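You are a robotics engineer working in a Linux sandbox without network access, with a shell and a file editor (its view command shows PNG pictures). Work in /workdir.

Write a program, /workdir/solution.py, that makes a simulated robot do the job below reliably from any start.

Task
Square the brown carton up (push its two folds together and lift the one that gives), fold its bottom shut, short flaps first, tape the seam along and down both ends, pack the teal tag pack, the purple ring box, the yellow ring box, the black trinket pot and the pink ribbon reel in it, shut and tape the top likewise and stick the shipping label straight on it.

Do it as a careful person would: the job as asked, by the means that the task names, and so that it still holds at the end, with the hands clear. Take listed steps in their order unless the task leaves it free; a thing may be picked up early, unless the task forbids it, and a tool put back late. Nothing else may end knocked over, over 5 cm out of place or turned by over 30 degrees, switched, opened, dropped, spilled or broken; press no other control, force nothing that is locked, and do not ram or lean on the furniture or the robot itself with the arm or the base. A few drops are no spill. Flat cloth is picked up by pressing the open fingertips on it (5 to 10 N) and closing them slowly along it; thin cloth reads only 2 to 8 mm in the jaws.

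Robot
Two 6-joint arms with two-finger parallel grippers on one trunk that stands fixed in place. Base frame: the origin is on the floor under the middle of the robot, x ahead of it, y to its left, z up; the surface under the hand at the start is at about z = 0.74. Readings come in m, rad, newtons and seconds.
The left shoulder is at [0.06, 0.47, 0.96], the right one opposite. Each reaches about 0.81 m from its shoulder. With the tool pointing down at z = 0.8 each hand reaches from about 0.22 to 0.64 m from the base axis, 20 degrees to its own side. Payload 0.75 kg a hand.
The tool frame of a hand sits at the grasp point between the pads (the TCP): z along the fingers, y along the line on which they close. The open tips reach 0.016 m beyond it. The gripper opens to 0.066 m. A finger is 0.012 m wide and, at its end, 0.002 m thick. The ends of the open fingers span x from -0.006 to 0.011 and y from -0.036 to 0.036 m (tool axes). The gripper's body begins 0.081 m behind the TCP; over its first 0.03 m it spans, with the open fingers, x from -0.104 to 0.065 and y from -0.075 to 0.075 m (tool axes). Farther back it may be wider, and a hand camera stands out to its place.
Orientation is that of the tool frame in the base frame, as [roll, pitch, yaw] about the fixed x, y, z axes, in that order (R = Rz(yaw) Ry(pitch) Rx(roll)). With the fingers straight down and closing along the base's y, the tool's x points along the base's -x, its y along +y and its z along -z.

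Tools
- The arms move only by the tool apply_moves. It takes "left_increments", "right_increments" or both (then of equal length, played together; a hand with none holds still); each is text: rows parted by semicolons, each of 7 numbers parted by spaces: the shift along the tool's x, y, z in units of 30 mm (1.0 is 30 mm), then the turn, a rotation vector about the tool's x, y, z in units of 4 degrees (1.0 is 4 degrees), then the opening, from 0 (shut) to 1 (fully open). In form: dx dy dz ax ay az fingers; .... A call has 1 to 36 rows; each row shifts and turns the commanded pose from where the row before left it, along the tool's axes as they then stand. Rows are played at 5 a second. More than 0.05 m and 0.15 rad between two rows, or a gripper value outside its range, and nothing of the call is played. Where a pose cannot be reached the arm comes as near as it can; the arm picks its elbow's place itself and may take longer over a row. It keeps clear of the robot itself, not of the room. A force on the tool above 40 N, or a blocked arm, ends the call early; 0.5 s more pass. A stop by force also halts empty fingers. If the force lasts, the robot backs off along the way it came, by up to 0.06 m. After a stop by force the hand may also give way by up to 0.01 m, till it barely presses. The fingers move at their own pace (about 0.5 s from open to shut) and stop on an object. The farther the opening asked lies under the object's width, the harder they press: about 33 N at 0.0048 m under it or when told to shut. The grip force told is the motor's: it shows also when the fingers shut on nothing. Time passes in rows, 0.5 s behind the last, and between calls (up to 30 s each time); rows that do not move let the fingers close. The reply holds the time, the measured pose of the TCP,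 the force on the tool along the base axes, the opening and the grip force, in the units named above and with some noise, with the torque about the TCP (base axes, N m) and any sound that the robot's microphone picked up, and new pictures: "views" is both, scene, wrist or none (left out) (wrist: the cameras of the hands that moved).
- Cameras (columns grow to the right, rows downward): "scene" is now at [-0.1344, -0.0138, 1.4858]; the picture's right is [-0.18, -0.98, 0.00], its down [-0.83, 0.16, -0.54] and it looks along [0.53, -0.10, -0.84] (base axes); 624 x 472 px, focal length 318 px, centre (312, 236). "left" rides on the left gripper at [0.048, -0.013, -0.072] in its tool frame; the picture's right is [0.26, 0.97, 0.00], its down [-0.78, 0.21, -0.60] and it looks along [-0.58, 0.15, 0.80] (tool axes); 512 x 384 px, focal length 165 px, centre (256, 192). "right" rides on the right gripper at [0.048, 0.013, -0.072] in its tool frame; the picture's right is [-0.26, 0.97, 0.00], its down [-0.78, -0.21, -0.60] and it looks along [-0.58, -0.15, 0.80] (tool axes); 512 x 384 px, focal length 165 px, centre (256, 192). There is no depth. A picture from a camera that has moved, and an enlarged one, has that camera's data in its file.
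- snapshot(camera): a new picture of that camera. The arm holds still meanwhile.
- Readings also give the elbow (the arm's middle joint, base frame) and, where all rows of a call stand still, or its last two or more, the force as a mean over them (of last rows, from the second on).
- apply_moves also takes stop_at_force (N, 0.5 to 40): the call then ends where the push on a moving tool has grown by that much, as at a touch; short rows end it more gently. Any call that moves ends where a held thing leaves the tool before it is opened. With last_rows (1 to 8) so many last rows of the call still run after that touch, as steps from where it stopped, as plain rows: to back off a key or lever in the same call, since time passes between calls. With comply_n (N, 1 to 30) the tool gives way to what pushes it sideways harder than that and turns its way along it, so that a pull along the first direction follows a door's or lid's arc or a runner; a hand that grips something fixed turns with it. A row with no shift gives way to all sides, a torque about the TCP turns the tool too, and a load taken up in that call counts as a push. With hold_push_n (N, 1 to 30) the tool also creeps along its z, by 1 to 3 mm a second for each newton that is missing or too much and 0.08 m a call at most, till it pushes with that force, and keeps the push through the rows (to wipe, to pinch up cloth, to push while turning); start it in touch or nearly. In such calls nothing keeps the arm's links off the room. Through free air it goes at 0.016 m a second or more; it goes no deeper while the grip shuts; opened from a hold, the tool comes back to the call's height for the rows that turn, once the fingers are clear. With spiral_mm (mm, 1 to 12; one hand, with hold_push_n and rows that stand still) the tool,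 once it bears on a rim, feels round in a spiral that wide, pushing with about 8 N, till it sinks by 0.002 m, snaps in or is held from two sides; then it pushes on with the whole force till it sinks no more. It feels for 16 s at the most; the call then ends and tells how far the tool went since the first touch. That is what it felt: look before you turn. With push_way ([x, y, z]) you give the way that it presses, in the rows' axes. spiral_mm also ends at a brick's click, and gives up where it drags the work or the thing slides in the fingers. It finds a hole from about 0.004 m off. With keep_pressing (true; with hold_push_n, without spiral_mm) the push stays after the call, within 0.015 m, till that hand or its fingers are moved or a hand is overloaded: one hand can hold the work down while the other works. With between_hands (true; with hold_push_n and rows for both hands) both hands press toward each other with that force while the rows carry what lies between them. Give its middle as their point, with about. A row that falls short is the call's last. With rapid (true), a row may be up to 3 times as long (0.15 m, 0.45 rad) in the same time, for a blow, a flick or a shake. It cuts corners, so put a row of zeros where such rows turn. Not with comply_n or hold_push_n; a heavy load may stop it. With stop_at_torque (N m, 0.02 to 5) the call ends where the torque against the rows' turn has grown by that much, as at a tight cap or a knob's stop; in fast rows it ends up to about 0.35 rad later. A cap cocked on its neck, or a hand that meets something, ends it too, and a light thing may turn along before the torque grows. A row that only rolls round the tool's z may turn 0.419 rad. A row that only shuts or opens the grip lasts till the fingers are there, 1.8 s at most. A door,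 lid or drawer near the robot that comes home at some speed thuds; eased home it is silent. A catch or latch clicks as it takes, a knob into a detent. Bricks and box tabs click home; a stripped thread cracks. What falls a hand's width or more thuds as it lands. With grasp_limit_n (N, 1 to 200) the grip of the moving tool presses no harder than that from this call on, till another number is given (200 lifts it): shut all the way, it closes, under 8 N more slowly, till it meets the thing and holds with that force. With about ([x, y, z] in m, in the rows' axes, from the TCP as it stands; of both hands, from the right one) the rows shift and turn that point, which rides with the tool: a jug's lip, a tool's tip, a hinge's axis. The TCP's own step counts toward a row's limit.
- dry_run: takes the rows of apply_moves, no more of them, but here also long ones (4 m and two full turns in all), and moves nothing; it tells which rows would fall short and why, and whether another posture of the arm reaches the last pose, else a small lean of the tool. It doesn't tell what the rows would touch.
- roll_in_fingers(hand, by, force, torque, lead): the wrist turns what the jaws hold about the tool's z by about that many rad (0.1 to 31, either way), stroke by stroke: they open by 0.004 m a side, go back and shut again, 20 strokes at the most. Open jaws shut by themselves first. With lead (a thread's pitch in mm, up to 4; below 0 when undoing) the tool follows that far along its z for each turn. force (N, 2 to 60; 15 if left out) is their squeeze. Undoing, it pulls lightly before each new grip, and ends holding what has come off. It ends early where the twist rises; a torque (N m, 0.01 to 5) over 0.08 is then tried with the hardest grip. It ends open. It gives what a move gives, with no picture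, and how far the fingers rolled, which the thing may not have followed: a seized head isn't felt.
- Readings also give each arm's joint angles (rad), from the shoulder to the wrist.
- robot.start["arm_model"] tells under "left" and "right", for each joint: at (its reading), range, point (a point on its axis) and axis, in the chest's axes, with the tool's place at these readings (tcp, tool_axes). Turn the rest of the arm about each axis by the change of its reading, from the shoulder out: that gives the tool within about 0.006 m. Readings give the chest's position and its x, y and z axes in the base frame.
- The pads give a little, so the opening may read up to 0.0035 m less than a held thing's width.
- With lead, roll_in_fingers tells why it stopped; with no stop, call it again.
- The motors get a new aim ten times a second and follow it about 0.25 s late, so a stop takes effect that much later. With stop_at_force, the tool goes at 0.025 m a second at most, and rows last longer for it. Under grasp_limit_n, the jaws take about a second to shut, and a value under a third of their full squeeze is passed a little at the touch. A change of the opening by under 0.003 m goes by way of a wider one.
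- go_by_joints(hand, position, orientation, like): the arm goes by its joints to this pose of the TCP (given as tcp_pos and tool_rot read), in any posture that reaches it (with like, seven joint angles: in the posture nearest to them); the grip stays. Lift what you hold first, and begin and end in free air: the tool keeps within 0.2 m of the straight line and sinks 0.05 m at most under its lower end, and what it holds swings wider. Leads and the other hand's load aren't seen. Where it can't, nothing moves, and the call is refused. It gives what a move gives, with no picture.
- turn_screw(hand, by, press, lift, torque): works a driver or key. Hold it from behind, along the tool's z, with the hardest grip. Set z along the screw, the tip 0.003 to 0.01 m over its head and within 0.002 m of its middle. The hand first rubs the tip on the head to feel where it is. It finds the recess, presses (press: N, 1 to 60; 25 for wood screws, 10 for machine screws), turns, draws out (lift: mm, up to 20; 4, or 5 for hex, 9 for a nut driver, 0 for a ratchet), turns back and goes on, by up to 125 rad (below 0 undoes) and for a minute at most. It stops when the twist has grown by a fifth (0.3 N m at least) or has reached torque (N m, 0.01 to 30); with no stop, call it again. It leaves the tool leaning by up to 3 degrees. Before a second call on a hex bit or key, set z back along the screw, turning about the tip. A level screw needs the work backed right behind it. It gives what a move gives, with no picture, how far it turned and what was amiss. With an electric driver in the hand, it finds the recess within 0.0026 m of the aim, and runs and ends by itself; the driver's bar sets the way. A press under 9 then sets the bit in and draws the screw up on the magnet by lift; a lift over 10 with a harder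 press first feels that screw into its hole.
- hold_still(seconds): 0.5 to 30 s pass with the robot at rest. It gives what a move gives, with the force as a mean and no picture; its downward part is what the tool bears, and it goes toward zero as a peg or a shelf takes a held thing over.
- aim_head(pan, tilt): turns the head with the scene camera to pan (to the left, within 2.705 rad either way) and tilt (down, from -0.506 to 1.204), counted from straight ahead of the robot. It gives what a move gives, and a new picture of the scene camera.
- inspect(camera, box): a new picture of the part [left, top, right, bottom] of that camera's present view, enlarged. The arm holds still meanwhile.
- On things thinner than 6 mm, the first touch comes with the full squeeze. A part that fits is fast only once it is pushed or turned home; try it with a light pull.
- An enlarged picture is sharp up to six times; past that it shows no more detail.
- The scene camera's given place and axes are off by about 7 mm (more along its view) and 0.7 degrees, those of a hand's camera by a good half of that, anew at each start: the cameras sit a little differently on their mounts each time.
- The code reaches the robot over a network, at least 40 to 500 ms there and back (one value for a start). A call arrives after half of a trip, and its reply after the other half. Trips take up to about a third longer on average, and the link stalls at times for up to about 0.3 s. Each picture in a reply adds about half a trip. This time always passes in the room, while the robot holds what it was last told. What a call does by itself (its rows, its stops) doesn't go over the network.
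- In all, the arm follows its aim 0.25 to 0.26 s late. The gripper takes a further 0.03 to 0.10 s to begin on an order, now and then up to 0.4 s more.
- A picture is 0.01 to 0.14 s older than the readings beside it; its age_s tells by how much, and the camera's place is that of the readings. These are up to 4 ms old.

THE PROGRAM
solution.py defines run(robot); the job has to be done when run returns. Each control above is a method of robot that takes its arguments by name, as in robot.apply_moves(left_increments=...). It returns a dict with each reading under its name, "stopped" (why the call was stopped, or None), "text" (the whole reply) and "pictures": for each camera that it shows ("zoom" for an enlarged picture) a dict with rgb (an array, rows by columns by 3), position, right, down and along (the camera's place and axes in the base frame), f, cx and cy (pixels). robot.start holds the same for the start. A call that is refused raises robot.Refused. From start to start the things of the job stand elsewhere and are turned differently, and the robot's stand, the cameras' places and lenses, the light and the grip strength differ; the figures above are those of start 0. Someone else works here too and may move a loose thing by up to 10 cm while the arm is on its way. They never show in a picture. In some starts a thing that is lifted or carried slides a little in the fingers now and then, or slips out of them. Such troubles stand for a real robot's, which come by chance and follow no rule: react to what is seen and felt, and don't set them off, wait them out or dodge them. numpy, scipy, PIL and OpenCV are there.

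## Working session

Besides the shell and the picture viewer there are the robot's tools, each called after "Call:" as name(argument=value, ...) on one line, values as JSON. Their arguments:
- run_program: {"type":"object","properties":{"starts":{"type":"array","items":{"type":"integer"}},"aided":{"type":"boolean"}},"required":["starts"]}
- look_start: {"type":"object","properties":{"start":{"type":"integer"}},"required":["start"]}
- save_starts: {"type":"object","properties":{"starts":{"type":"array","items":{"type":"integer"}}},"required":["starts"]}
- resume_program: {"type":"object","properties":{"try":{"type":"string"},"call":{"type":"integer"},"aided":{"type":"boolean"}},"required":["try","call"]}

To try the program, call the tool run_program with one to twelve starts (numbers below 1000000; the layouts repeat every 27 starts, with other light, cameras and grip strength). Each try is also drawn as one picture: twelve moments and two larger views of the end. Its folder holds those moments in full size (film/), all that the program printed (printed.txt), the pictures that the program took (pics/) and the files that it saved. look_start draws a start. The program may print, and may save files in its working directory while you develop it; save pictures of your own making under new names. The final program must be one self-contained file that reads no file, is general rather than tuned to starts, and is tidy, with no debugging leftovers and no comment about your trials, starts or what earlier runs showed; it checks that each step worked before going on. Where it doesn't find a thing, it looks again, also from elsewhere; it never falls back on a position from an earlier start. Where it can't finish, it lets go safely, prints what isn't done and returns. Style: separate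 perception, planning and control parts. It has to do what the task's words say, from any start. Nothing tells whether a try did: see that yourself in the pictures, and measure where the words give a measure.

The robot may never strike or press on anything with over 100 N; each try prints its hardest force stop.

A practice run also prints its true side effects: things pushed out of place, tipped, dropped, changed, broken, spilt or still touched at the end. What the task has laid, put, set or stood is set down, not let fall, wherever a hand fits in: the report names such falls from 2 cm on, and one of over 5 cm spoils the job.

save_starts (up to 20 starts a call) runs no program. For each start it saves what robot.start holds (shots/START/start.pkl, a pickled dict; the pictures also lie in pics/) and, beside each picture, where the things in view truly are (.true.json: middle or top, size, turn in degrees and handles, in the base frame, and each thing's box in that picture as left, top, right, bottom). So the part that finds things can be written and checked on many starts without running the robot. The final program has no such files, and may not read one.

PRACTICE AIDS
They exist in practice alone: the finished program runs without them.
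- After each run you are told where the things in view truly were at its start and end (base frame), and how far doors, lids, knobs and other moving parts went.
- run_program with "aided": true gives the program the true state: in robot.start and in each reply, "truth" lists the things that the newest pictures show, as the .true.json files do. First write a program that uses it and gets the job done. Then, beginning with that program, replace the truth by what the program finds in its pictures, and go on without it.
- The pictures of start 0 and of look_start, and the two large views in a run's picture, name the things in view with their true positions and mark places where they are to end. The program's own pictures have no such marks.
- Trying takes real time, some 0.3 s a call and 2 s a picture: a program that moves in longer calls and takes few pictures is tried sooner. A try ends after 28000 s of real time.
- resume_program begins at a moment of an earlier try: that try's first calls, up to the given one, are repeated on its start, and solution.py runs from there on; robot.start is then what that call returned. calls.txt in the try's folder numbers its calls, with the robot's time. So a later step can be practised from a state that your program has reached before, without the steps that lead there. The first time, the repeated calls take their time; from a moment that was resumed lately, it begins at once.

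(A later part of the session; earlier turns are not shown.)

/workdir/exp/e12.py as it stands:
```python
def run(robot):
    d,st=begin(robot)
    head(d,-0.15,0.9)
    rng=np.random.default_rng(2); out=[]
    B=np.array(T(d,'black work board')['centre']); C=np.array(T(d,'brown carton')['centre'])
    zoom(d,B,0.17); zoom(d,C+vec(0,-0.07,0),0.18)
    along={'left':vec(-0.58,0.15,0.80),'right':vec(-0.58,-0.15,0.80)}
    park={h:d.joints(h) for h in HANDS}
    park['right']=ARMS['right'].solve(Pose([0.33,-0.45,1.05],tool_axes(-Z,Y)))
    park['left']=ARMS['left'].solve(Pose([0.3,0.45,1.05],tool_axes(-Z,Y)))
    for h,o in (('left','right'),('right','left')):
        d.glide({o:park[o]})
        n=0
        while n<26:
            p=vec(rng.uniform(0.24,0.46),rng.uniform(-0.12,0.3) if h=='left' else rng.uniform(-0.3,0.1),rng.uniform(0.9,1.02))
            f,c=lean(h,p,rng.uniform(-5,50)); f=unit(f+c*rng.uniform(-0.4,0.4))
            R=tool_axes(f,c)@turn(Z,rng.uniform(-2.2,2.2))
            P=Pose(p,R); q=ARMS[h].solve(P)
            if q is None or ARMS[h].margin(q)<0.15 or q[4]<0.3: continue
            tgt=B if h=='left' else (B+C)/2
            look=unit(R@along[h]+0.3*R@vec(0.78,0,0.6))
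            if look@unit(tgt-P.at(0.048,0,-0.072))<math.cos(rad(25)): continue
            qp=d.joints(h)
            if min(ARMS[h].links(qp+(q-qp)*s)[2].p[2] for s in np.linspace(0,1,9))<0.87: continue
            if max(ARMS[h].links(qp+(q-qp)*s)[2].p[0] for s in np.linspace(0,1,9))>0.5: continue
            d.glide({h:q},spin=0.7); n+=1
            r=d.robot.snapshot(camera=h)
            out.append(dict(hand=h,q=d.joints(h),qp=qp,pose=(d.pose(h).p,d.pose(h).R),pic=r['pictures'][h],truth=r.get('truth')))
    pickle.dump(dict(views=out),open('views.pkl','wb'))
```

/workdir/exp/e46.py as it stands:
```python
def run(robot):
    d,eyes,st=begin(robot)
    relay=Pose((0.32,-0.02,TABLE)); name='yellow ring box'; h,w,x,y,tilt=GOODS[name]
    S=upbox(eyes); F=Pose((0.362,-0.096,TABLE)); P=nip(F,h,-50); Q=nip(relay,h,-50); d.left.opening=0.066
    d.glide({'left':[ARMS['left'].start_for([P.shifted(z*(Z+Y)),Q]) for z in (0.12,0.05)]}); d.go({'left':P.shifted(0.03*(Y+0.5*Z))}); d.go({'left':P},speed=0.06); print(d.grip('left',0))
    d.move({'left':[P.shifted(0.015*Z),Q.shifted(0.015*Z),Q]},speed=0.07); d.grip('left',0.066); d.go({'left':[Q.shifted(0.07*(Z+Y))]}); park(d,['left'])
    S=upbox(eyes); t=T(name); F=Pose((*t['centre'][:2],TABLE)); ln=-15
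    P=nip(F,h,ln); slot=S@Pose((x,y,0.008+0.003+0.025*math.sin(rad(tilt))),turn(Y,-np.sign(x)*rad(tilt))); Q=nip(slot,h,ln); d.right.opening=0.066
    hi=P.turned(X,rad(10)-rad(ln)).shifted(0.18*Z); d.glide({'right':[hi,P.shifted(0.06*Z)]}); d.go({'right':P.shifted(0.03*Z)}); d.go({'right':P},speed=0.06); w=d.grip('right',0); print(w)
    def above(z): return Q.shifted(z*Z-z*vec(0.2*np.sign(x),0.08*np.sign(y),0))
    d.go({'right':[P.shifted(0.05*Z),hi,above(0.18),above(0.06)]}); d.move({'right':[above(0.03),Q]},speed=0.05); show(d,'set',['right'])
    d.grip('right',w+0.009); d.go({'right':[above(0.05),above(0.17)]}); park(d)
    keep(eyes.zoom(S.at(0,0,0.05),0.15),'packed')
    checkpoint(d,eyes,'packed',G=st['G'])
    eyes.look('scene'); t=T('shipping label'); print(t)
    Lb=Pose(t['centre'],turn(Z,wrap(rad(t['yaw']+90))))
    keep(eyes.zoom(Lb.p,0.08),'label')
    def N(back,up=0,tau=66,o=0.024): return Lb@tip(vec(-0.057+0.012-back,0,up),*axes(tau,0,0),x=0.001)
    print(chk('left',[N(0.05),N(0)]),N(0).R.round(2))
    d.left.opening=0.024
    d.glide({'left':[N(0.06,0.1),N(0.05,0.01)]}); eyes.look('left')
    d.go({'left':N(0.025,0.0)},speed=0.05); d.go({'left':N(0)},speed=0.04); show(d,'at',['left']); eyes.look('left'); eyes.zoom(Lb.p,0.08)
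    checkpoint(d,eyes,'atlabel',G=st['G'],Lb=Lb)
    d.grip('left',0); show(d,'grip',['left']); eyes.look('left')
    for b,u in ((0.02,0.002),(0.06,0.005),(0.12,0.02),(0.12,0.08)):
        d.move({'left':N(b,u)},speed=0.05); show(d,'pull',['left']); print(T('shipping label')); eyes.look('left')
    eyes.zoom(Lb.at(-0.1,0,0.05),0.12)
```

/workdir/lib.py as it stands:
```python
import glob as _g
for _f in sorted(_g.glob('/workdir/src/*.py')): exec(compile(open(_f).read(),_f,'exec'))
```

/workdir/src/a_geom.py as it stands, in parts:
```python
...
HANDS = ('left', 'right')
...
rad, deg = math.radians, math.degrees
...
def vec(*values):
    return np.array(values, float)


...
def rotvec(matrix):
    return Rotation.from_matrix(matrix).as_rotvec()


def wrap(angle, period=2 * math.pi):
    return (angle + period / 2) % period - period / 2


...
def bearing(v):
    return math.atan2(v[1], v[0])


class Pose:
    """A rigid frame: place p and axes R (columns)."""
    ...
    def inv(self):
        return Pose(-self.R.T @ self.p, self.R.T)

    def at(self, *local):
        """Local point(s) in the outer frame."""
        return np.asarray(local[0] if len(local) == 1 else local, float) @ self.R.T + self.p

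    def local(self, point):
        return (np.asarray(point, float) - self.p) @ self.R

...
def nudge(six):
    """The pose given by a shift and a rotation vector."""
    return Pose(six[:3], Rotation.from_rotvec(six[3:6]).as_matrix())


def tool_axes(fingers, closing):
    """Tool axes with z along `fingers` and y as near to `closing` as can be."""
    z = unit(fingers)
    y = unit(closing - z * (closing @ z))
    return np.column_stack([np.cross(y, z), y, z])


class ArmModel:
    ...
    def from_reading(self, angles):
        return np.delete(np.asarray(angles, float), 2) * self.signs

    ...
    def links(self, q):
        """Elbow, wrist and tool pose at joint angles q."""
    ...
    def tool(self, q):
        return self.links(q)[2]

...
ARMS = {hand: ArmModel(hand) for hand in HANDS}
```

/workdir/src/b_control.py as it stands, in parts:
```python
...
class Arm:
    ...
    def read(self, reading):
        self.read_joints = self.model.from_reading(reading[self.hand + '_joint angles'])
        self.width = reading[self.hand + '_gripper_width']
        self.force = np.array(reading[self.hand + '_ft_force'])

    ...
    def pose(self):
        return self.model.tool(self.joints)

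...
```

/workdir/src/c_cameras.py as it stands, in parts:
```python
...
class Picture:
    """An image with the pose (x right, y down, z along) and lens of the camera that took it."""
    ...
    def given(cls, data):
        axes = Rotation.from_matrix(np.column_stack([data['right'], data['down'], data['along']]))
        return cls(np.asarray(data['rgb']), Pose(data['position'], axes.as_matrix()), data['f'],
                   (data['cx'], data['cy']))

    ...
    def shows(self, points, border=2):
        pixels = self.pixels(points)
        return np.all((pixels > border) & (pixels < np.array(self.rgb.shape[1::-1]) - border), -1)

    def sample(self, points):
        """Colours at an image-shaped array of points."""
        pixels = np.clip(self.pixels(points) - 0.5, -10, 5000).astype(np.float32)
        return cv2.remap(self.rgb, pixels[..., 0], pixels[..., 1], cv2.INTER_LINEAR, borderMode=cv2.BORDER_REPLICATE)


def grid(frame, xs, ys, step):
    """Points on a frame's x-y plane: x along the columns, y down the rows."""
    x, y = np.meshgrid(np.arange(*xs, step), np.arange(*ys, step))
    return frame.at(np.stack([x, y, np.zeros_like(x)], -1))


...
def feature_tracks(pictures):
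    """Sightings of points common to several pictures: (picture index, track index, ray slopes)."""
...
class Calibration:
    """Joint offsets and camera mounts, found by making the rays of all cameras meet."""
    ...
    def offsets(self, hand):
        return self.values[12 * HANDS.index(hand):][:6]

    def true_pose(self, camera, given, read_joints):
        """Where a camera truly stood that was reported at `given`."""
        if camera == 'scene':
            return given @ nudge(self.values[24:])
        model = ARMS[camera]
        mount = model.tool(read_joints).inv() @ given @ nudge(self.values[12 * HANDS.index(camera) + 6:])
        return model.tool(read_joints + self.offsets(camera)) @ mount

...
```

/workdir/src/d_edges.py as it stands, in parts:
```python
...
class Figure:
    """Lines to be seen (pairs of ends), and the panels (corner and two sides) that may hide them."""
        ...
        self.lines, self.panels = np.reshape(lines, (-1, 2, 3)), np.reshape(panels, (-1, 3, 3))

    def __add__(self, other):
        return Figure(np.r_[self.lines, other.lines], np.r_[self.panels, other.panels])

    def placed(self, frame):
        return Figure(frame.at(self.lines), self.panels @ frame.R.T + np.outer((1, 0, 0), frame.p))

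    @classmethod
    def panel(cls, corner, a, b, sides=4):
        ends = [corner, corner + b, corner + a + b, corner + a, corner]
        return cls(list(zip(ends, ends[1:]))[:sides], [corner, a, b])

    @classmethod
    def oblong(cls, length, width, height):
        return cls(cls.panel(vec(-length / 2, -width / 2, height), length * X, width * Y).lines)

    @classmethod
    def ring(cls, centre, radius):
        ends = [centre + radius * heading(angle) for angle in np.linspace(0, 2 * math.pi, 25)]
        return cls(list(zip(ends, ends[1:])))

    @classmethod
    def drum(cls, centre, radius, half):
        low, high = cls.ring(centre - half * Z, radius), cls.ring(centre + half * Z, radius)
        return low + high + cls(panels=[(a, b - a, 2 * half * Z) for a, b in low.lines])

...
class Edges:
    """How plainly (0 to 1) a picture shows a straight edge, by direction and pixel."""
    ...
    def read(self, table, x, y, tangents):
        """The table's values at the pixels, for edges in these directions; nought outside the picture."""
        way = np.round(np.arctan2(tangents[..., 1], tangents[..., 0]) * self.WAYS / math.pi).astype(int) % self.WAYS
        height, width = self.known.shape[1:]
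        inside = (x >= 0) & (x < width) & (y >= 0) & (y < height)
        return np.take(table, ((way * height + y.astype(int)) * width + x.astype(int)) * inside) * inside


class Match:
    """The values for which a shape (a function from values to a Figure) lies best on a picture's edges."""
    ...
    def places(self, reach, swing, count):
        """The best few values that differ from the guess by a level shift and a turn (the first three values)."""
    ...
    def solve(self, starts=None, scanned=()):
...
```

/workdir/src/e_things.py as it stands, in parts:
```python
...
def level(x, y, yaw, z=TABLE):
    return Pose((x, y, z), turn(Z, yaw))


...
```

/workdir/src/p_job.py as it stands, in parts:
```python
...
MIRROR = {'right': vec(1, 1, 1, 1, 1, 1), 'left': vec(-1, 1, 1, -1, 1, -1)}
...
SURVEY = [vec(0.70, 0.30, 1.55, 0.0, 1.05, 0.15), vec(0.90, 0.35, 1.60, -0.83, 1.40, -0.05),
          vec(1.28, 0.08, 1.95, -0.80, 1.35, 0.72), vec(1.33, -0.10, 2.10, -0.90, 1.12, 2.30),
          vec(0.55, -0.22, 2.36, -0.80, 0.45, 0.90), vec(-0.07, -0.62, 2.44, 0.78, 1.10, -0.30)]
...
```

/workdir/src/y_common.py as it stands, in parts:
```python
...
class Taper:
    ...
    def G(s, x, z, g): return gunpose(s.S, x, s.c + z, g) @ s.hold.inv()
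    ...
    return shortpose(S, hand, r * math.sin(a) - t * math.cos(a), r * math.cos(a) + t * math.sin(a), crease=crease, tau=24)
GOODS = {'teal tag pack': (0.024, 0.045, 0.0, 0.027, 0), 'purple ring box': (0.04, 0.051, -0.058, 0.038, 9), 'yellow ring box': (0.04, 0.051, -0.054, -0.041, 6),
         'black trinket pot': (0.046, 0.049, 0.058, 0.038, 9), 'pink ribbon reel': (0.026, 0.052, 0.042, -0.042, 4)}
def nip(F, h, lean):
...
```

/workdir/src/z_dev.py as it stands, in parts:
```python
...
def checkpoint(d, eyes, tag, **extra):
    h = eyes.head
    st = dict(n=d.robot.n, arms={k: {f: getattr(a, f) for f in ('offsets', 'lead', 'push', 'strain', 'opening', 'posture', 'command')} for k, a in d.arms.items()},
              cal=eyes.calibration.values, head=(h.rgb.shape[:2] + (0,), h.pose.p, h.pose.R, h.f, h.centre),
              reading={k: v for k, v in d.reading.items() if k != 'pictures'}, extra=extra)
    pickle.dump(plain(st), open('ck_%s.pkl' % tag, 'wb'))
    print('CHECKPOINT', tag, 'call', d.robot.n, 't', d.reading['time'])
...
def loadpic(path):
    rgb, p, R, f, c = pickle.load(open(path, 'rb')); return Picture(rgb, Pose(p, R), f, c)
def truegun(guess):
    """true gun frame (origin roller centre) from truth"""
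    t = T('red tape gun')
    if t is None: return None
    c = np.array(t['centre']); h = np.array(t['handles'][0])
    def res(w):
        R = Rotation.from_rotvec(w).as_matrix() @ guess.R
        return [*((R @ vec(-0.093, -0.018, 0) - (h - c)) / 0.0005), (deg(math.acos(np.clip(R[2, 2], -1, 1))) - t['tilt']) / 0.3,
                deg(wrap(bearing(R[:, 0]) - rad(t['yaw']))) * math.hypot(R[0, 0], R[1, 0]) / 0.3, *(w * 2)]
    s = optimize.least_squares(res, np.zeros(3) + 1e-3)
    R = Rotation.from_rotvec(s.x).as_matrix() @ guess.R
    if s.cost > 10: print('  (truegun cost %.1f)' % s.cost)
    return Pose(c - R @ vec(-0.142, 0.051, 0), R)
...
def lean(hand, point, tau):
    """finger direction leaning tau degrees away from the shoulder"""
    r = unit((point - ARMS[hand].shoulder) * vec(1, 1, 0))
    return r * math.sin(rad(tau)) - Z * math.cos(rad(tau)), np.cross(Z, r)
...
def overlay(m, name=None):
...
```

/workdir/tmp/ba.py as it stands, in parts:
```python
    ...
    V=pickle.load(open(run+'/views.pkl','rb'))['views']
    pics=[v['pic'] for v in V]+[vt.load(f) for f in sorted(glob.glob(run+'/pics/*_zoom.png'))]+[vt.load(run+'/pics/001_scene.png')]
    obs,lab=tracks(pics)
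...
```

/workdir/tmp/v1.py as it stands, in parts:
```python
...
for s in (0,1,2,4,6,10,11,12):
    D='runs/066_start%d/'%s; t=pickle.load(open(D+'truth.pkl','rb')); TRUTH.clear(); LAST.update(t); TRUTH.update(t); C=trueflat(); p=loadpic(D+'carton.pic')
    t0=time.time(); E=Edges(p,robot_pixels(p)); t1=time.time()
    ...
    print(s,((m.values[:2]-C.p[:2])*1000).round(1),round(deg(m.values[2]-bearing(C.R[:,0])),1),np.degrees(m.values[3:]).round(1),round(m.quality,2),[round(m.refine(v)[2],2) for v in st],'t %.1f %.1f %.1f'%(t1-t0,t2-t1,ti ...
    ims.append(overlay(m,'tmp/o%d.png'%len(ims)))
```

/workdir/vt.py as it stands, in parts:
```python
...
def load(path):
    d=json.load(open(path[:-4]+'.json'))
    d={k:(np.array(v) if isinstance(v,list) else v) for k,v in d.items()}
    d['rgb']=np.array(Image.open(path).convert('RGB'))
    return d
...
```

View /workdir/tmp/m.png

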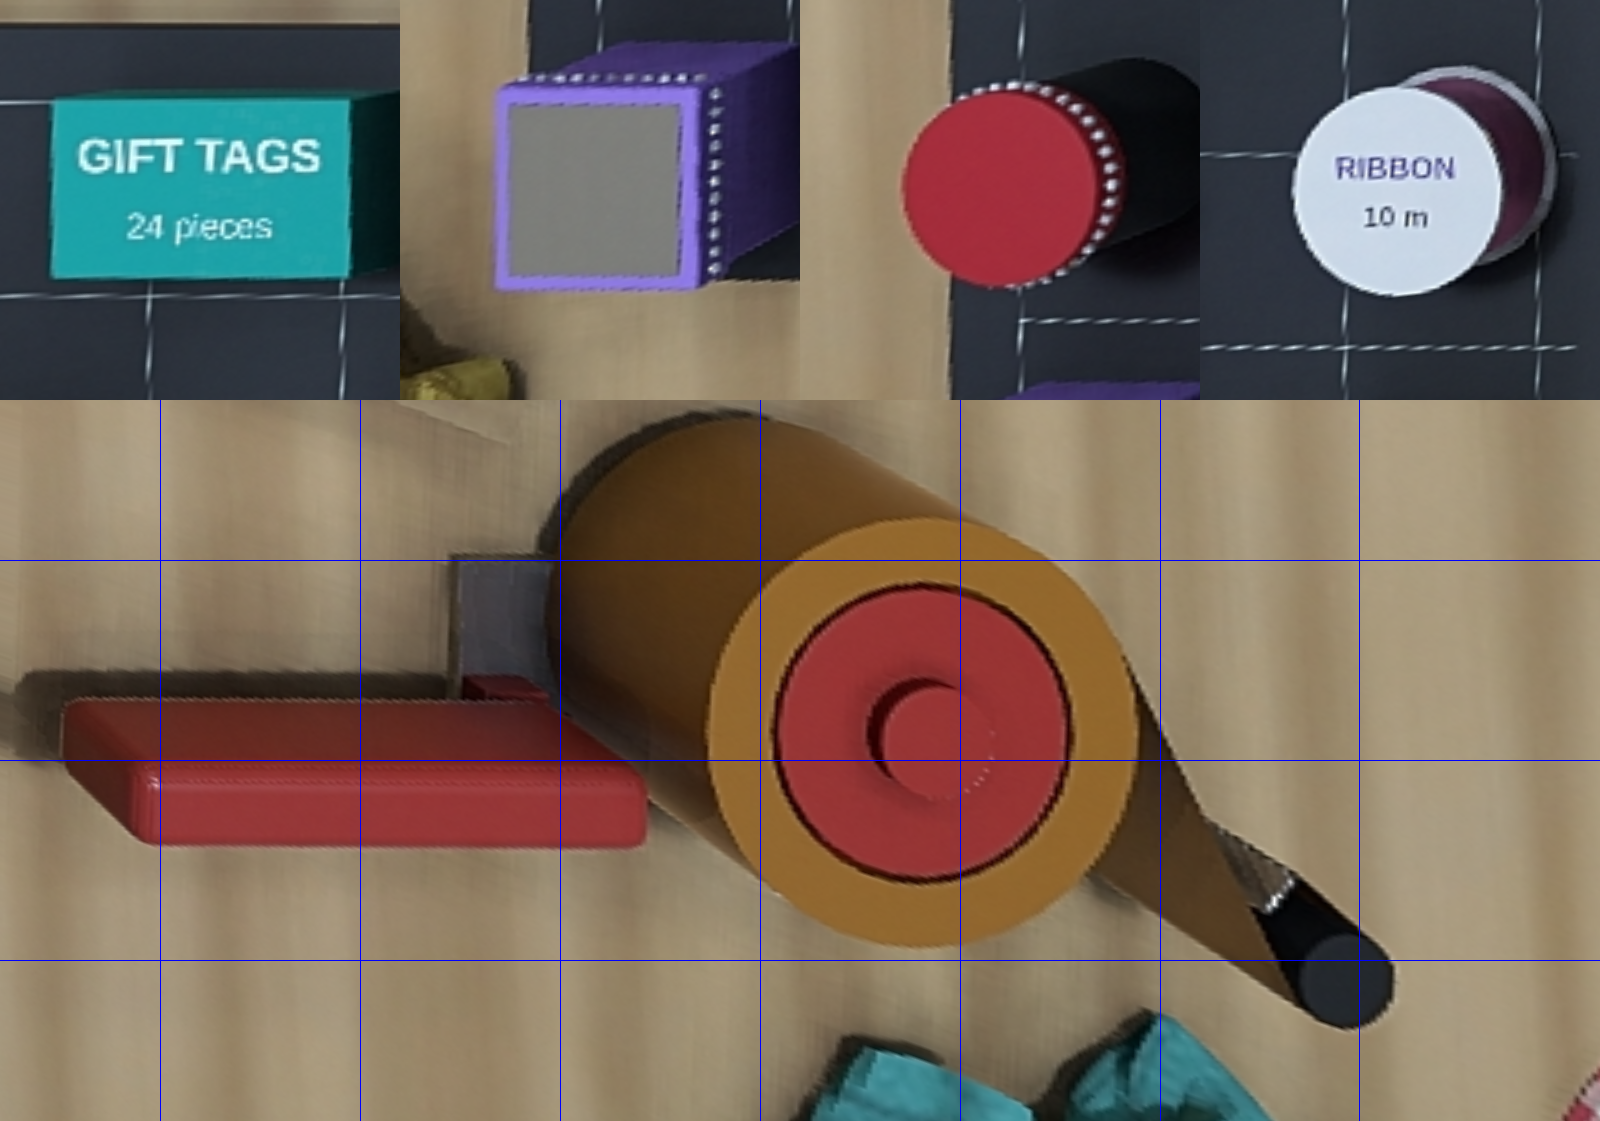

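```bash
cd /workdir && python3 - <<'E'
s=open('src/d_edges.py').read()
s=s.replace('''    @classmethod
    def ring(''','''    @classmethod
    def block(cls, low, high):
        sides, figure = np.diag(high - low), cls()
        for k in range(3):
            a, b = sides[k - 1], sides[k - 2]
            figure += cls.panel(low, a, b, sides=0) + cls.panel(high, -a, -b, sides=0)
            figure += cls([(corner, corner + sides[k]) for corner in (low, low + a, low + b, low + a + b)])
        return figure

    @classmethod
    def ring(''')
open('src/d_edges.py','w').write(s)
E
cat >> src/e_things.py <<'E'
COLOURS = {'teal': (37, 172, 162), 'purple': (168, 129, 222), 'yellow': (230, 197, 60), 'red': (196, 48, 57),
           'white': (235, 228, 224), 'grey': (153, 138, 122), 'table': (190, 150, 110)}


class Good:
    """A thing to be packed: its size, and the colours of its top's middle and rim."""

    def __init__(self, name, length, width, height, is_round, middle, rim):
        self.name, self.length, self.width, self.height, self.is_round = name, length, width, height, is_round
        self.middle, self.rim = middle, rim
        self.top = Figure.ring(height * Z, width / 2) if is_round else Figure.oblong(width, length, height)
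        if middle != rim:
            self.top += Figure.oblong(width - 0.008, length - 0.008, height)


GOODS_ = [Good('teal tag pack', 0.075, 0.045, 0.024, False, 'teal', 'teal'),
         Good('purple ring box', 0.051, 0.051, 0.04, False, 'grey', 'purple'),
         Good('yellow ring box', 0.051, 0.051, 0.04, False, 'grey', 'yellow'),
         Good('black trinket pot', 0.049, 0.049, 0.046, True, 'red', 'red'),
         Good('pink ribbon reel', 0.052, 0.052, 0.026, True, 'white', 'white')]
BOARD = Figure.oblong(0.2, 0.25, 0.008)
LABEL_LENGTH, LABEL_WIDTH, FEEDER = 0.114, 0.076, 0.075
LABEL = Figure.oblong(LABEL_LENGTH, LABEL_WIDTH, 0)

# The tape gun's frame has its origin amid the roller, x from the handle to the roll, z along the roller.
HUB, GUN_HEIGHT = vec(-0.106, 0.059, 0), 0.029
GUN = (Figure.drum(HUB, 0.054, 0.024) + Figure.ring(HUB + 0.024 * Z, 0.037) + Figure.drum(0 * Z, 0.0118, 0.0245)
       + Figure.block(vec(-0.2945, 0.0225, -0.016), vec(-0.172, 0.0435, 0.016)))


def likeness(rgb, colour):
    """How much (0 to 1) white-balanced pixels have the named colour, in light or in some shade."""
    ratios = np.log(rgb + 20) - np.log(np.array(COLOURS[colour]) + 20)
    light = ratios.mean(-1)
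    cast = np.linalg.norm(ratios - light[..., None], axis=-1)
    plain = colour in ('white', 'grey')
    return np.exp(-(cast / (0.12 if plain else 0.3)) ** 2 - (light / (0.3 if plain else 0.7)) ** 2).astype(np.float32)


def band_mean(values, inner, outer):
    """The mean over a ring about each cell."""
    distance = np.hypot(*np.mgrid[-int(outer):int(outer) + 1, -int(outer):int(outer) + 1])
    band = ((distance >= inner) & (distance <= outer)).astype(np.float32)
    return cv2.filter2D(values, -1, band / band.sum())


def patches(picture, gains, centre, reach, middle, rim, radius, count=3):
    """Places on the level of `centre` with one colour in the middle, another out to `radius` and none beyond."""
    step = 0.003
    points = grid(Pose(centre), (-reach, reach), (-reach, reach), step)
    rgb = picture.sample(points) * gains
    inside, around = likeness(rgb, middle) * picture.shows(points), likeness(rgb, rim)
    size = radius / step
    score = (band_mean(inside, 0, 0.65 * size) * band_mean(around, 0.8 * size, 1.1 * size)
             * (1 - band_mean(around, 2 * size, 2.4 * size)) ** 3)
    peaks = np.argwhere((score == ndimage.maximum_filter(score, 9)) & (score > 0.02))
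    return sorted(((score[i, j], points[i, j]) for i, j in peaks), key=lambda patch: -patch[0])[:count]


def fit_rigid(edges, figure, guess, reach, swing):
    """The best match of a figure that stands level near the guess."""
    match = Match(edges, lambda values: figure.placed(level(*values, guess.p[2])),
                  (*guess.p[:2], bearing(guess.R[:, 0])), (reach + 0.01, reach + 0.01, swing + 0.001))
    match.solve(match.places(reach, swing, 2))
    match.frame = level(*match.values, guess.p[2])
    return match


E
cat > tmp/v2.py <<'E'
from lib import *
ims=[]; ALL={}
for s in (0,1,2,4,6,10,11,12):
    D='runs/066_start%d/'%s; t=pickle.load(open(D+'truth.pkl','rb')); sc=loadpic(D+'scene.pic')
    gains=COLOURS['table']/np.median(sc.sample(grid(level(0,0,0),(.3,.6),(-.6,.0),.004)).reshape(-1,3),0)
    p=loadpic(D+'goods.pic'); E=Edges(p); out=[]; t0=time.time(); ms=[]
    def rep(n,m,c,yaw,per):
        ms.append((n,m,c,yaw,per)); out.append('%s %s %.0f q%.2f'%(n[:4],((m.frame.p-c)[:2]*1000).round(0).astype(int),deg(wrap(m.values[2]-yaw,per)),m.quality))
    for g in GOODS_:
        c=patches(p,gains,vec(.42,.15,.748+g.height),.27,g.middle,g.rim,g.width/2)
        m=fit_rigid(E,g.top,level(*c[0][1][:2],0,.748),.01,0 if g.is_round else math.pi/2)
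        o=t[g.name]; rep(g.name,m,vec(*o['centre']),rad(o['yaw']+90),.001 if g.is_round else math.pi/2); out[-1]+=' c'+'/'.join('%.2f'%k[0] for k in c[:2])
    mid=np.mean([m[1].frame.p for m in ms],0); m=fit_rigid(E,BOARD,level(*mid[:2],ms[0][1].values[2]+math.pi/2),.04,.1); o=t['black work board']; rep('board',m,vec(*o['centre']),rad(o['yaw']),math.pi)
    p=loadpic(D+'label.pic'); c=patches(p,gains,vec(.62,.16,.815),.2,'white','white',.036)
    m=fit_rigid(Edges(p),LABEL,level(*c[0][1][:2],0,.815),.04,.8); o=t['shipping label']; rep('label',m,vec(*o['centre']),rad(o['yaw']+90),math.pi); out[-1]+=' c'+'/'.join('%.2f'%k[0] for k in c[:2])
    p=loadpic(D+'gun.pic'); c=patches(p,gains,vec(.53,-.5,.793),.25,'red','red',.034)
    F=GUN.placed(Pose(-HUB)); m=fit_rigid(Edges(p),F,level(*c[0][1][:2],0,.769),.015,.6); o=t['red tape gun']; rep('gun',m,level(*o['centre'][:2],rad(o['yaw'])).at(vec(.142,-.051,0)+HUB),rad(o['yaw']),math.pi); out[-1]+=' c'+'/'.join('%.2f'%k[0] for k in c[:2])
    overlay(m,'tmp/o%d.png'%s)
    print(s,' | '.join(out),'t%.1f'%(time.time()-t0))
    ALL[s]=[(n,m.frame.p,c) for n,m,c,_,_ in ms]
pickle.dump(ALL,open('tmp/all.pkl','wb'))
E
python3 - < tmp/v2.py
```

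```text
0 teal [ 2 -1] 0 q0.66 c0.31 | purp [ 1 -1] 0 q0.72 c0.50/0.05 | yell [ 1 -1] -0 q0.73 c0.27 | blac [ 2 -1] -0 q0.49 c0.63 | pink [ 2 -1] -0 q0.59 c0.53/0.24 | boar [ 2 -1] 0 q0.81 | labe [ 4 -1] -0 q0.72 c0.64/0.09 | gun [ 4 -2] -0 q0.57 c0.41/0.12 t2.7
1 teal [2 3] 1 q0.64 c0.34 | purp [2 3] 1 q0.71 c0.44/0.05 | yell [3 3] 1 q0.74 c0.23 | blac [2 3] -0 q0.52 c0.58 | pink [3 3] -0 q0.58 c0.38/0.35 | boar [2 2] 1 q0.80 | labe [4 5] 1 q0.70 c0.41/0.22 | gun [10  3] 1 q0.57 c0.41/0.10 t1.7
2 teal [ 0 -3] 0 q0.69 c0.42 | purp [ 1 -3] -0 q0.71 c0.42/0.04 | yell [ 1 -3] 0 q0.71 c0.32 | blac [-1 -3] -0 q0.53 c0.59 | pink [ 1 -2] -0 q0.60 c0.41/0.19 | boar [ 0 -3] -0 q0.73 | labe [ 0 -4] 0 q0.78 c0.39/0.10 | gun [-4 -2] -1 q0.57 c0.37/0.09 t1.6
4 teal [-5  6] 1 q0.59 c0.42 | purp [-5  5] 1 q0.71 c0.40/0.07 | yell [-3  5] 1 q0.70 c0.32 | blac [-5  6] 0 q0.56 c0.58 | pink [-3  5] 0 q0.62 c0.46/0.23 | boar [-4  5] 1 q0.76 | labe [-3  8] 1 q0.73 c0.50/0.11 | gun [4 6] 0 q0.59 c0.35/0.08 t1.8
6 teal [3 1] 0 q0.66 c0.33 | purp [2 0] 0 q0.70 c0.43/0.05 | yell [3 1] 0 q0.72 c0.27 | blac [3 1] -0 q0.50 c0.62 | pink [3 1] -0 q0.58 c0.53/0.40 | boar [3 0] 0 q0.82 | labe [4 2] 1 q0.72 c0.68/0.25 | gun [6 2] -1 q0.58 c0.39/0.11 t1.6
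10 teal [ 2 -1] -0 q0.70 c0.41 | purp [ 4 -1] -1 q0.72 c0.48/0.09 | yell [4 0] -0 q0.73 c0.31/0.02 | blac [ 3 -1] 0 q0.52 c0.60 | pink [3 0] 0 q0.61 c0.50/0.36 | boar [ 3 -1] -1 q0.77 | labe [ 5 -3] -0 q0.70 c0.62 | gun [ 0 -2] -2 q0.58 c0.37/0.09 t1.7
11 teal [-8  3] 1 q0.65 c0.44 | purp [-8  3] 1 q0.72 c0.45/0.05 | yell [-8  3] 0 q0.69 c0.33 | blac [-8  2] 0 q0.57 c0.59 | pink [-8  3] 0 q0.59 c0.50/0.21 | boar [-8  2] 1 q0.80 | labe [-7  4] 1 q0.73 c0.53 | gun [-4  7] -0 q0.56 c0.36/0.11 t1.8
12 teal [-3 -4] -0 q0.66 c0.37 | purp [-2 -3] -0 q0.71 c0.48/0.06 | yell [-3 -3] -0 q0.72 c0.31 | blac [-2 -3] -0 q0.55 c0.60 | pink [-3 -3] -0 q0.60 c0.49/0.25 | boar [-3 -3] -0 q0.80 | labe [-2 -4] -0 q0.72 c0.61/0.18 | gun [-7 -1] -1 q0.58 c0.38/0.10 t1.6
```

```bash
cd /workdir && cat runs/066_start11/pics/005_left.json | tr -d ' \n'; echo; cat > tmp/v3.py <<'E'
from lib import *
import json,glob
from PIL import Image
def pic(f):
    j=json.load(open(f.replace('.png','.json'))); j['rgb']=np.array(Image.open(f).convert('RGB')); return Picture.given(j)
OUT={}
for s in (0,1,2,4,6,10,11,12):
    D='runs/066_start%d/pics/'%s; st=pickle.load(open('shots/%d/start.pkl'%s,'rb')); shots=[]
    mount={h:ARMS[h].tool(ARMS[h].from_reading(st[h+'_joint angles'])).inv()@Picture.given(st['pictures'][h]).pose for h in HANDS}
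    fs={h:sorted(glob.glob(D+'*_%s.png'%h))[1:] for h in HANDS}
    for k,q in enumerate(SURVEY):
        for h in HANDS:
            p=pic(fs[h][k]); shots.append((h,p,ARMS[h].solve(p.pose@mount[h].inv(),q*MIRROR[h])))
    shots+=[('scene',pic(f),None) for f in sorted(glob.glob(D+'*_zoom.png'))[:3]]
    tr=feature_tracks([p for _,p,_ in shots]); print(s,len(tr[0]),mount['left'].p,mount['right'].p)
    OUT[s]=dict(shots=[(h,p.pose.p,p.pose.R,q) for h,p,q in shots],tracks=tr)
pickle.dump(OUT,open('tmp/shots.pkl','wb'))
E
python3 - < tmp/v3.py
```

```text
{"position":[0.3674,0.1846,1.0112],"right":[0.2977,0.95,-0.0942],"down":[0.6468,-0.1281,0.7519],"along":[0.7022,-0.2848,-0.6526],"f":165.0,"cx":256.0,"cy":192.0,"age_s":0.018}
0 1817 [ 0.0495 -0.0139 -0.0731] [ 0.048   0.0137 -0.0724]
1 914 [ 0.0477 -0.0134 -0.073 ] [ 0.0487  0.0134 -0.0725]
2 1709 [ 0.0487 -0.0141 -0.0732] [ 0.0482  0.0134 -0.0723]
4 2073 [ 0.0494 -0.011  -0.0733] [ 0.0476  0.0121 -0.0719]
6 1365 [ 0.0467 -0.013  -0.0735] [ 0.0492  0.0127 -0.0723]
10 1170 [ 0.05   -0.0116 -0.0734] [ 0.048   0.012  -0.0717]
11 1390 [ 0.0503 -0.0129 -0.0736] [ 0.0475  0.0128 -0.0715]
12 1301 [ 0.0489 -0.0122 -0.073 ] [ 0.0478  0.0123 -0.0721]
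```

```bash
cd /workdir && python3 - <<'E'
from lib import *
for s in (0,1,2,4,6,10,11,12):
    st=pickle.load(open('shots/%d/start.pkl'%s,'rb')); o=[]
    for h in HANDS:
        Tl=ARMS[h].tool(ARMS[h].from_reading(st[h+'_joint angles'])); G=Pose(st[h+'_tcp_pos'],Rotation.from_euler('xyz',st[h+'_tool_rot']).as_matrix())
        c=G.inv()@Picture.given(st['pictures'][h]).pose
        o+=[((G.p-Tl.p)*1000).round(1),(rotvec(G.R@Tl.R.T)*1000).round(),(c.p*1000).round(1)]
    print(s,*o)
print(st['arm_model']['left'])
E
```

```text
0 [-0.4  0.2 -0.4] [ 1.  2. -1.] [ 49.2 -14.  -73.5] [-0.  -0.  -0.1] [1. 1. 1.] [ 48.1  13.8 -72.4]
1 [-0.   0.5 -0. ] [1. 0. 2.] [ 47.7 -13.7 -73. ] [-0.   0.2  0.4] [ 0. -3.  1.] [ 48.5  13.2 -72.2]
2 [-0.4 -0.6  0.2] [-2. -1. -1.] [ 48.2 -13.7 -73. ] [ 0.4 -0.2  0.2] [ 1. -0. -1.] [ 48.6  13.5 -72.1]
4 [-0.3  0.7  0.1] [-0. -0.  2.] [ 49.1 -11.7 -73.3] [-0.  -0.1 -0.4] [-1. -0.  1.] [ 47.6  12.1 -72.3]
6 [ 0.1 -0.1  0.2] [ 0. -0. -1.] [ 46.8 -13.  -73.3] [ 0.2 -0.1  0.3] [ 0. -2. -0.] [ 49.2  12.9 -72. ]
10 [-0.3  0.   0.1] [-1. -1. -1.] [ 49.7 -11.7 -73.4] [-0.1 -0.3 -0.3] [-1.  0. -0.] [ 47.9  12.2 -72. ]
11 [-0.2 -0.2  0.6] [-3. -2.  0.] [ 49.9 -12.9 -73.1] [-0.3 -0.2 -0.8] [0. 1. 1.] [ 47.3  13.  -72.2]
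12 [0.4 0.6 0. ] [ 0. -2.  2.] [ 49.2 -12.6 -73.1] [-0.2 -0.4 -0. ] [-1.  0. -2.] [ 47.7  12.5 -72.1]
{'at': [0.91403, 0.33667, 0.00017, 1.18072, 0.00122, 1.64759, 0.91141], 'range': [[-3.05433, 3.05433], [-1.81514, 1.22173], [0.0, 0.0], [0.03491, 3.10669], [-3.05433, 3.05433], [-1.8326, 2.19911], [-3.05433, 3.05433]], 'point': [[0.06, 0.47, -0.0481], [0.06, 0.47, 0.0], [0.06, 0.47, 0.0], [0.1548, 0.347, 0.2635], [0.2768, 0.1888, 0.2742], [0.3377, 0.1097, 0.2795], [0.3361, 0.1116, 0.1748]], 'axis': [[0.0, 0.0, -1.0], [0.792, 0.6105, 0.0], [0.0, 0.0, 0.0], [0.792, 0.6105, 0.0], [-0.6097, 0.7909, -0.0534], [0.792, 0.6105, -0.0012], [0.0152, -0.0178, 0.9997]], 'slides': [False, False, False, False, False, False, False], 'tcp': [0.3348, 0.1133, 0.0798], 'tool_axes': [[-0.9999, 0.0019, 0.0144], [0.0021, 0.9998, 0.0178], [-0.0144, 0.0178, -0.9997]]}
```

```bash
cd /workdir && cat > tmp/v4.py <<'E'
from lib import *
np.set_printoptions(precision=1)
SH=pickle.load(open('tmp/shots.pkl','rb')); ALL=pickle.load(open('tmp/all.pkl','rb'))
def fit(shots,tracks,spread,extra=None,sig=0.004,x0=None,its=8):
    view,track,flat=tracks
    bearings = np.c_[flat, np.ones(len(flat))] / np.sqrt(1 + (flat ** 2).sum(1, keepdims=True))
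    gather = sparse.csr_matrix((np.ones(len(track)), (track, np.arange(len(track))))); weight = np.ones(len(track)); pts=[None]
    def misses(values):
        poses = [Calibration(values).true_pose(c, Pose(p,R), q) for c,p,R,q in shots]
        origin = np.array([pose.p for pose in poses])[view]
        ray = np.einsum('nij,nj->ni', np.array([pose.R for pose in poses])[view], bearings)
        across = (np.eye(3) - ray[:, :, None] * ray[:, None, :]) * weight[:, None, None]
        normal = (gather @ across.reshape(-1, 9)).reshape(-1, 3, 3) + 1e-6 * np.eye(3)
        pull = gather @ np.einsum('nij,nj->ni', across, origin) + 1e-6 * vec(0.6, 0, 0.8)
        pts[0]=np.linalg.solve(normal, pull[..., None])[..., 0]; seen = pts[0][track] - origin
        return np.cross(ray, seen) / np.linalg.norm(seen, axis=1, keepdims=True)
    def costs(values): return np.r_[(misses(values) * np.sqrt(weight)[:, None]).ravel() / sig, values / spread, extra(values,pts[0]) if extra else []]
    values = np.zeros(30) if x0 is None else x0.copy()
    for _ in range(its):
        miss = np.linalg.norm(misses(values), axis=1); weight = 1 / (1 + (miss / (2 * np.median(miss))) ** 2)
        now = costs(values); slopes = np.transpose([(costs(values + step) - now) / 1e-6 for step in 1e-6 * np.eye(30)])
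        values = values - np.linalg.lstsq(slopes, now, rcond=None)[0]
    return values,np.median(np.linalg.norm(misses(values), axis=1)),pts[0]
def truthcost(s):
    D='runs/066_start%d/'%s; cal=pickle.load(open(D+'ck_cal.pkl','rb'))['cal']; t=pickle.load(open(D+'truth.pkl','rb')); head=loadpic(D+'scene.pic').pose; given=head@nudge(cal[24:]).inv()
    hs=[.772,.788,.788,.794,.774,.748,.815,.785]
    seen=np.array([[*a[:2],h] for (n,a,c),h in zip(ALL[s],hs)]); true=np.array([[*c[:2],h] for (n,a,c),h in zip(ALL[s],hs)])
    r=head.local(seen); r/=np.linalg.norm(r,axis=1,keepdims=True); w=np.array([1]*7+[.5])[:,None]
    return (lambda v,pts:(np.cross(r,(given@nudge(v[24:])).local(true))*w).ravel()/0.0003),given,cal
def compare(v,vt,given):
    """tool error less the head's error on the same level, at working places"""
    out=[]
    for h,p in (('left',(.37,0.0,.78)),('right',(.37,-.15,.78)),('left',(.55,.15,.8)),('right',(.48,-.45,.78))):
        P=Pose(p,tool_axes(*lean(h,vec(*p),30))); q=ARMS[h].solve(P); true=ARMS[h].tool(q-Calibration(v).offsets(h)+Calibration(vt).offsets(h)).p
        H,Ht=given@nudge(v[24:]),given@nudge(vt[24:]); ray=Ht.R@H.local(P.p); thing=Ht.p+ray*(P.p[2]-Ht.p[2])/ray[2]
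        out.append((true-thing)*1000)
    return np.array(out)
E
cat > tmp/v5.py <<'E'
exec(open('tmp/v4.py').read())
VT={}
for s,d in SH.items():
    ex,given,cal=truthcost(s)
    vt,m,pts=fit(d['shots'],d['tracks'],Calibration.SPREAD,ex,sig=0.002,x0=cal); VT[s]=vt
    print(s,(vt*1000).round().astype(int).tolist(),round(m,5),round(np.abs(ex(vt,0)).mean(),2)); print('    rel',*compare(cal,vt,given))
pickle.dump(VT,open('tmp/vt.pkl','wb'))
print(np.sqrt((np.array(list(VT.values()))**2).mean(0))*1000)
E
python3 - < tmp/v5.py
```

```text
0 [20, 1, -7, -51, 15, 22, 0, 4, -4, -8, 3, 4, -13, -5, -2, 36, 15, 7, 3, -1, -6, -5, 7, 5, -7, 1, -1, -4, -4, -14] 0.00075 0.57
    rel [ 1.  -0.7 -0.9] [ 0.4 -1.2 -0.7] [ 1.7 -0.4 -0.9] [ 1.5 -0.7 -0.7]
1 [-6, -3, 6, 26, -2, -10, 1, 2, -1, -6, -1, -2, -4, -1, 3, 22, -36, 98, 4, -4, -5, -4, -6, 3, 4, 3, 1, 9, -1, 7] 0.00078 0.83
    rel [ 1.3  0.5 -0.6] [ 5.8 -0.1 -0.4] [ 0.6  0.7 -0.7] [ 7.7 -0.5 -0.4]
2 [5, 3, -6, -20, 6, -9, -4, 3, -2, 0, -1, 0, 5, -1, 5, -26, 6, -68, -1, -2, 5, 1, -3, -8, -3, 5, 12, -9, 3, 1] 0.00076 0.6
    rel [ 0.9 -1.2 -0.1] [-1.7 -1.2  0.4] [ 0.9 -1.1 -0.1] [-1.8 -0.7  0.3]
4 [-2, 3, -3, 23, 26, -32, -2, -3, 2, -3, 1, -1, -8, -3, 2, 37, -14, 13, 2, -5, -4, 0, -1, 0, 1, 4, 7, 0, 0, -16] 0.00093 0.96
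    rel [-3.9  1.3  0.9] [ 1.5  1.1 -0.3] [-3.7  2.5  1. ] [ 1.5  0.6 -0.3]
6 [-11, 1, -2, 25, 2, -1, -1, 1, -4, 2, -1, -1, 8, -3, 0, -20, -12, -8, 3, 3, -5, 0, 1, -1, -3, -6, -11, -6, -7, 0] 0.00062 0.42
    rel [ 1.1  0.2 -0.9] [ 2.4 -0.3 -0.9] [ 1.6 -0.1 -1. ] [ 2.9  1.  -0.9]
10 [11, -3, -4, -45, -5, 25, -1, -1, -7, 6, -1, 2, -7, -10, 10, 18, -4, -5, 3, 5, 3, 5, -4, -4, 1, -6, 4, -3, -9, 1] 0.00072 0.6
    rel [ 2.   0.7 -1. ] [-0.8  0.2 -0.3] [ 3.3 -0.3 -1.1] [-0.5 -0.1 -0.3]
11 [12, 5, -9, -12, 32, 30, 3, -1, 7, 2, -10, -6, 6, 2, 3, -22, 5, -5, 0, 2, 0, -9, 0, 0, 0, -10, 2, -17, 0, 8] 0.00081 0.65
    rel [-5.3  1.   1.7] [-3.1  2.3  0.8] [-5.   2.4  1.9] [-3.8  2.2  0.7]
12 [31, -1, -4, -88, 12, -50, -1, 2, 7, -2, 1, -3, -4, 2, 1, -3, 21, -50, 3, -2, 0, -2, 6, -1, -3, -7, 12, -5, 1, 3] 0.00082 0.61
    rel [-1.3 -1.4  0.9] [-3.6 -0.5  0.9] [-1.4 -1.2  0.9] [-3.5  0.1  0.9]
[15.   2.7  5.6 42.9 16.3 26.7  2.   2.4  4.7  4.3  3.9  3.   7.3  4.4  4.3 25.1 17.3 46.2  2.5  3.3  4.1  4.6  4.3  3.9  3.6  5.6  7.6  8.1  4.4  8.4]
```

```bash
cd /workdir && cat > tmp/v6.py <<'E'
exec(open('tmp/v4.py').read())
VT=pickle.load(open('tmp/vt.pkl','rb'))
def gtorque(h,q):
    M=ARMS[h]
    def U(q):
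        e,w,t=M.links(q); return 9.81*(0.9*(e[2]+M.shoulder[2])/2+0.9*(e[2]+w[2])/2+1.0*(w[2]+t.p[2])/2)
    return -np.array([(U(q+s)-U(q))/1e-5 for s in 1e-5*np.eye(6)])
def fit2(s,pin,sag=True,back=True,sig=0.002):
    d=SH[s]; shots=d['shots']; ex,given,cal=truthcost(s); view,track,flat=d['tracks']
    st=pickle.load(open('shots/%d/start.pkl'%s,'rb')); last={h:ARMS[h].from_reading(st[h+'_joint angles']) for h in HANDS}; G=[];Dr=[]
    for c,p,R,q in shots:
        if q is None: G.append(0); Dr.append(0); continue
        G.append(gtorque(c,q)); Dr.append(np.clip((q-last[c])/0.03,-1,1)); last[c]=q
    bearings = np.c_[flat, np.ones(len(flat))] / np.sqrt(1 + (flat ** 2).sum(1, keepdims=True))
    gather = sparse.csr_matrix((np.ones(len(track)), (track, np.arange(len(track))))); weight = np.ones(len(track))
    mounts=[None if q is None else ARMS[c].tool(q).inv()@Pose(p,R) for c,p,R,q in shots]
    spread=np.r_[Calibration.SPREAD,[0.003 if sag else 1e-7]*4,[0.003 if back else 1e-7]*6]
    def misses(v):
        poses=[]
        for (c,p,R,q),m,g,dr in zip(shots,mounts,G,Dr):
            if q is None: poses.append(Pose(p,R)@nudge(v[24:30])); continue
            k=12*HANDS.index(c); poses.append(ARMS[c].tool(q+v[k:k+6]+g*np.r_[0,v[30:34],0]+dr*v[34:40])@m@nudge(v[k+6:k+12]))
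        origin = np.array([pose.p for pose in poses])[view]
        ray = np.einsum('nij,nj->ni', np.array([pose.R for pose in poses])[view], bearings)
        across = (np.eye(3) - ray[:, :, None] * ray[:, None, :]) * weight[:, None, None]
        normal = (gather @ across.reshape(-1, 9)).reshape(-1, 3, 3) + 1e-6 * np.eye(3)
        pull = gather @ np.einsum('nij,nj->ni', across, origin) + 1e-6 * vec(0.6, 0, 0.8)
        seen=np.linalg.solve(normal, pull[..., None])[track,:, 0] - origin
        return np.cross(ray, seen) / np.linalg.norm(seen, axis=1, keepdims=True)
    def costs(v): return np.r_[(misses(v) * np.sqrt(weight)[:, None]).ravel() / sig, v / spread, ex(v[:30],0) if pin else []]
    v=np.r_[VT[s],np.zeros(10)]
    for _ in range(5):
        miss = np.linalg.norm(misses(v), axis=1); weight = 1 / (1 + (miss / (2 * np.median(miss))) ** 2)
        now = costs(v); slopes = np.transpose([(costs(v + step) - now) / 1e-7 for step in 1e-7 * np.eye(len(v))])
        v = v - np.linalg.lstsq(slopes, now, rcond=None)[0]
    return v,np.median(np.linalg.norm(misses(v), axis=1)),np.abs(ex(v[:30],0)).mean()
np.set_printoptions(precision=2)
for s in SH:
    for pin in (1,0):
        v,m,e=fit2(s,pin); print(s,pin,(v[:30]*1000).round().astype(int).tolist(),v[30:34]*1000,v[34:]*1000,round(m,5),round(e,2))
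E
python3 - < tmp/v6.py
```

```text
0 1 [20, -7, -8, -51, 13, 24, 0, 3, -2, -7, 3, 4, -12, -12, -3, 36, 14, 7, 3, -2, -5, -5, 7, 5, -7, -1, 0, -6, -4, -13] [0.34 1.46 0.02 0.75] [ 0.68 -0.31 -0.11 -0.38  0.27  1.2 ] 0.00068 0.54
0 0 [19, -6, -9, -51, 13, 24, 0, 4, -2, -6, 3, 4, -13, -12, -3, 36, 14, 7, 3, -2, -5, -5, 7, 5, -5, 1, 1, -2, -6, -14] [ 0.26  1.26 -0.48  0.24] [ 0.64 -0.21 -0.11 -0.3   0.17  1.13] 0.00067 1.83
1 1 [-6, -4, 2, 27, -4, -10, 0, 3, -1, -5, -1, -1, -5, 1, -5, 22, -35, 98, 4, -3, -7, -3, -6, 3, 4, 2, 1, 8, -1, 7] [0.08 1.43 2.66 1.34] [-0.64  0.3  -0.03 -0.49 -0.23 -1.1 ] 0.00068 0.81
1 0 [0, -3, 1, 26, -3, -9, 0, 3, -2, -6, -1, -2, -3, 2, -7, 20, -35, 94, 3, -1, -5, 0, -7, 2, 0, 0, 2, 10, 0, -1] [ 0.04  1.05 -0.13  0.59] [-0.89  0.24 -0.06 -0.04 -0.33 -0.9 ] 0.00061 6.26
2 1 [3, 2, -5, -21, 7, -9, -4, 4, -3, -1, 0, 0, 6, -3, 6, -26, 6, -69, -1, -1, 4, 0, -3, -8, -3, 6, 12, -8, 2, 1] [-0.11 -0.05 -0.6  -1.43] [-0.33  0.77  0.01  0.34 -0.24 -0.46] 0.00073 0.58
2 0 [1, 4, -8, -20, 6, -8, -4, 4, -2, 0, 0, 0, 2, -2, 7, -26, 7, -68, -1, -2, 4, -1, -3, -8, 1, 7, 13, -6, 1, 5] [-0.07 -0.22 -0.16 -1.52] [-0.26  0.49 -0.01  0.15 -0.36 -0.6 ] 0.00068 4.27
4 1 [-2, 6, 0, 24, 26, -33, -2, -3, 3, -3, 1, -2, -10, -2, 7, 36, -14, 11, 2, -5, -3, 1, -1, 0, 1, 4, 6, -1, 1, -16] [ 0.1  -1.59  1.07  2.32] [-0.26 -0.56  0.88 -0.23 -0.06 -0.04] 0.00089 0.95
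4 0 [4, 1, 1, 22, 28, -33, -3, -2, -2, -5, 0, -2, 1, -3, -1, 36, -14, 12, 2, -5, -4, 2, -2, -1, 0, 8, 3, 2, -4, -23] [ 0.08  0.22 -0.29 -0.06] [-0.31 -0.08 -0.38  0.04  0.11 -0.32] 0.00068 10.9
6 1 [-10, -1, -6, 25, 1, 0, -1, 0, -3, 2, -2, -1, 7, -4, -5, -20, -11, -9, 3, 2, -5, -1, 1, -1, -2, -8, -11, -8, -8, -1] [0.13 1.34 1.97 1.51] [ 0.15  0.01 -0.11 -0.23  0.25  0.12] 0.00054 0.39
6 0 [-8, 1, -6, 25, 2, -1, -1, 0, -3, 2, -2, -1, 7, -2, -7, -21, -11, -10, 3, 2, -5, 0, 1, -1, -1, -7, -10, -5, -10, -3] [0.01 0.86 1.07 0.88] [ 0.14 -0.09 -0.13 -0.06  0.22  0.33] 0.00055 2.1
10 1 [10, -1, -5, -46, -5, 24, -1, -1, -7, 5, -1, 1, -6, -8, 9, 18, -4, -5, 2, 5, 3, 4, -2, -3, 2, -7, 4, -5, -9, 1] [-0.09 -0.01  1.    0.55] [ 0.02  0.1   0.04 -0.22  0.3   0.9 ] 0.00072 0.57
10 0 [9, 0, -6, -45, -4, 27, 0, -1, -6, 5, -1, 2, -10, -10, 12, 18, -3, -5, 2, 5, 3, 4, -3, -3, 1, -4, 4, 1, -8, 5] [-0.07 -0.91 -0.18 -0.41] [ 0.03  0.09  0.06 -0.22  0.07  0.4 ] 0.00071 4.01
11 1 [11, 1, -11, -13, 31, 27, 2, 0, 8, 4, -9, -5, 6, -3, 1, -21, 5, -5, 0, 3, 2, -6, 1, 0, 0, -7, 2, -13, 1, 7] [ 0.23  0.94 -4.54 -3.83] [ 0.49 -1.23 -0.1  -0.8  -0.45 -0.23] 0.00081 0.67
11 0 [12, 4, 0, -14, 31, 23, 1, 1, 4, 3, -9, -5, 13, 3, 4, -20, 4, -5, -1, 2, 1, -8, 1, 1, 1, 1, 0, -11, -4, 5] [-0.22  0.07 -0.93 -0.05] [-0.14  0.29  0.04 -0.29 -0.2  -0.34] 0.00062 10.78
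12 1 [31, 0, -8, -88, 12, -50, -1, 2, 6, -3, 2, -3, -3, 4, -3, -3, 21, -50, 2, -2, 0, -3, 6, 0, -3, -4, 12, -2, 0, 3] [ 0.03  0.19 -1.81 -2.73] [-0.03 -0.09  0.93  1.09  0.13  0.6 ] 0.00077 0.48
12 0 [26, -2, -8, -88, 10, -50, -1, 3, 8, -1, 2, -2, -6, 0, 3, -2, 21, -47, 3, -2, -1, -3, 6, 0, 2, 0, 14, 0, -1, 7] [ 0.25  0.79 -0.37 -1.59] [ 0.23 -0.55 -0.31  0.24  0.63  0.95] 0.00069 6.18
```

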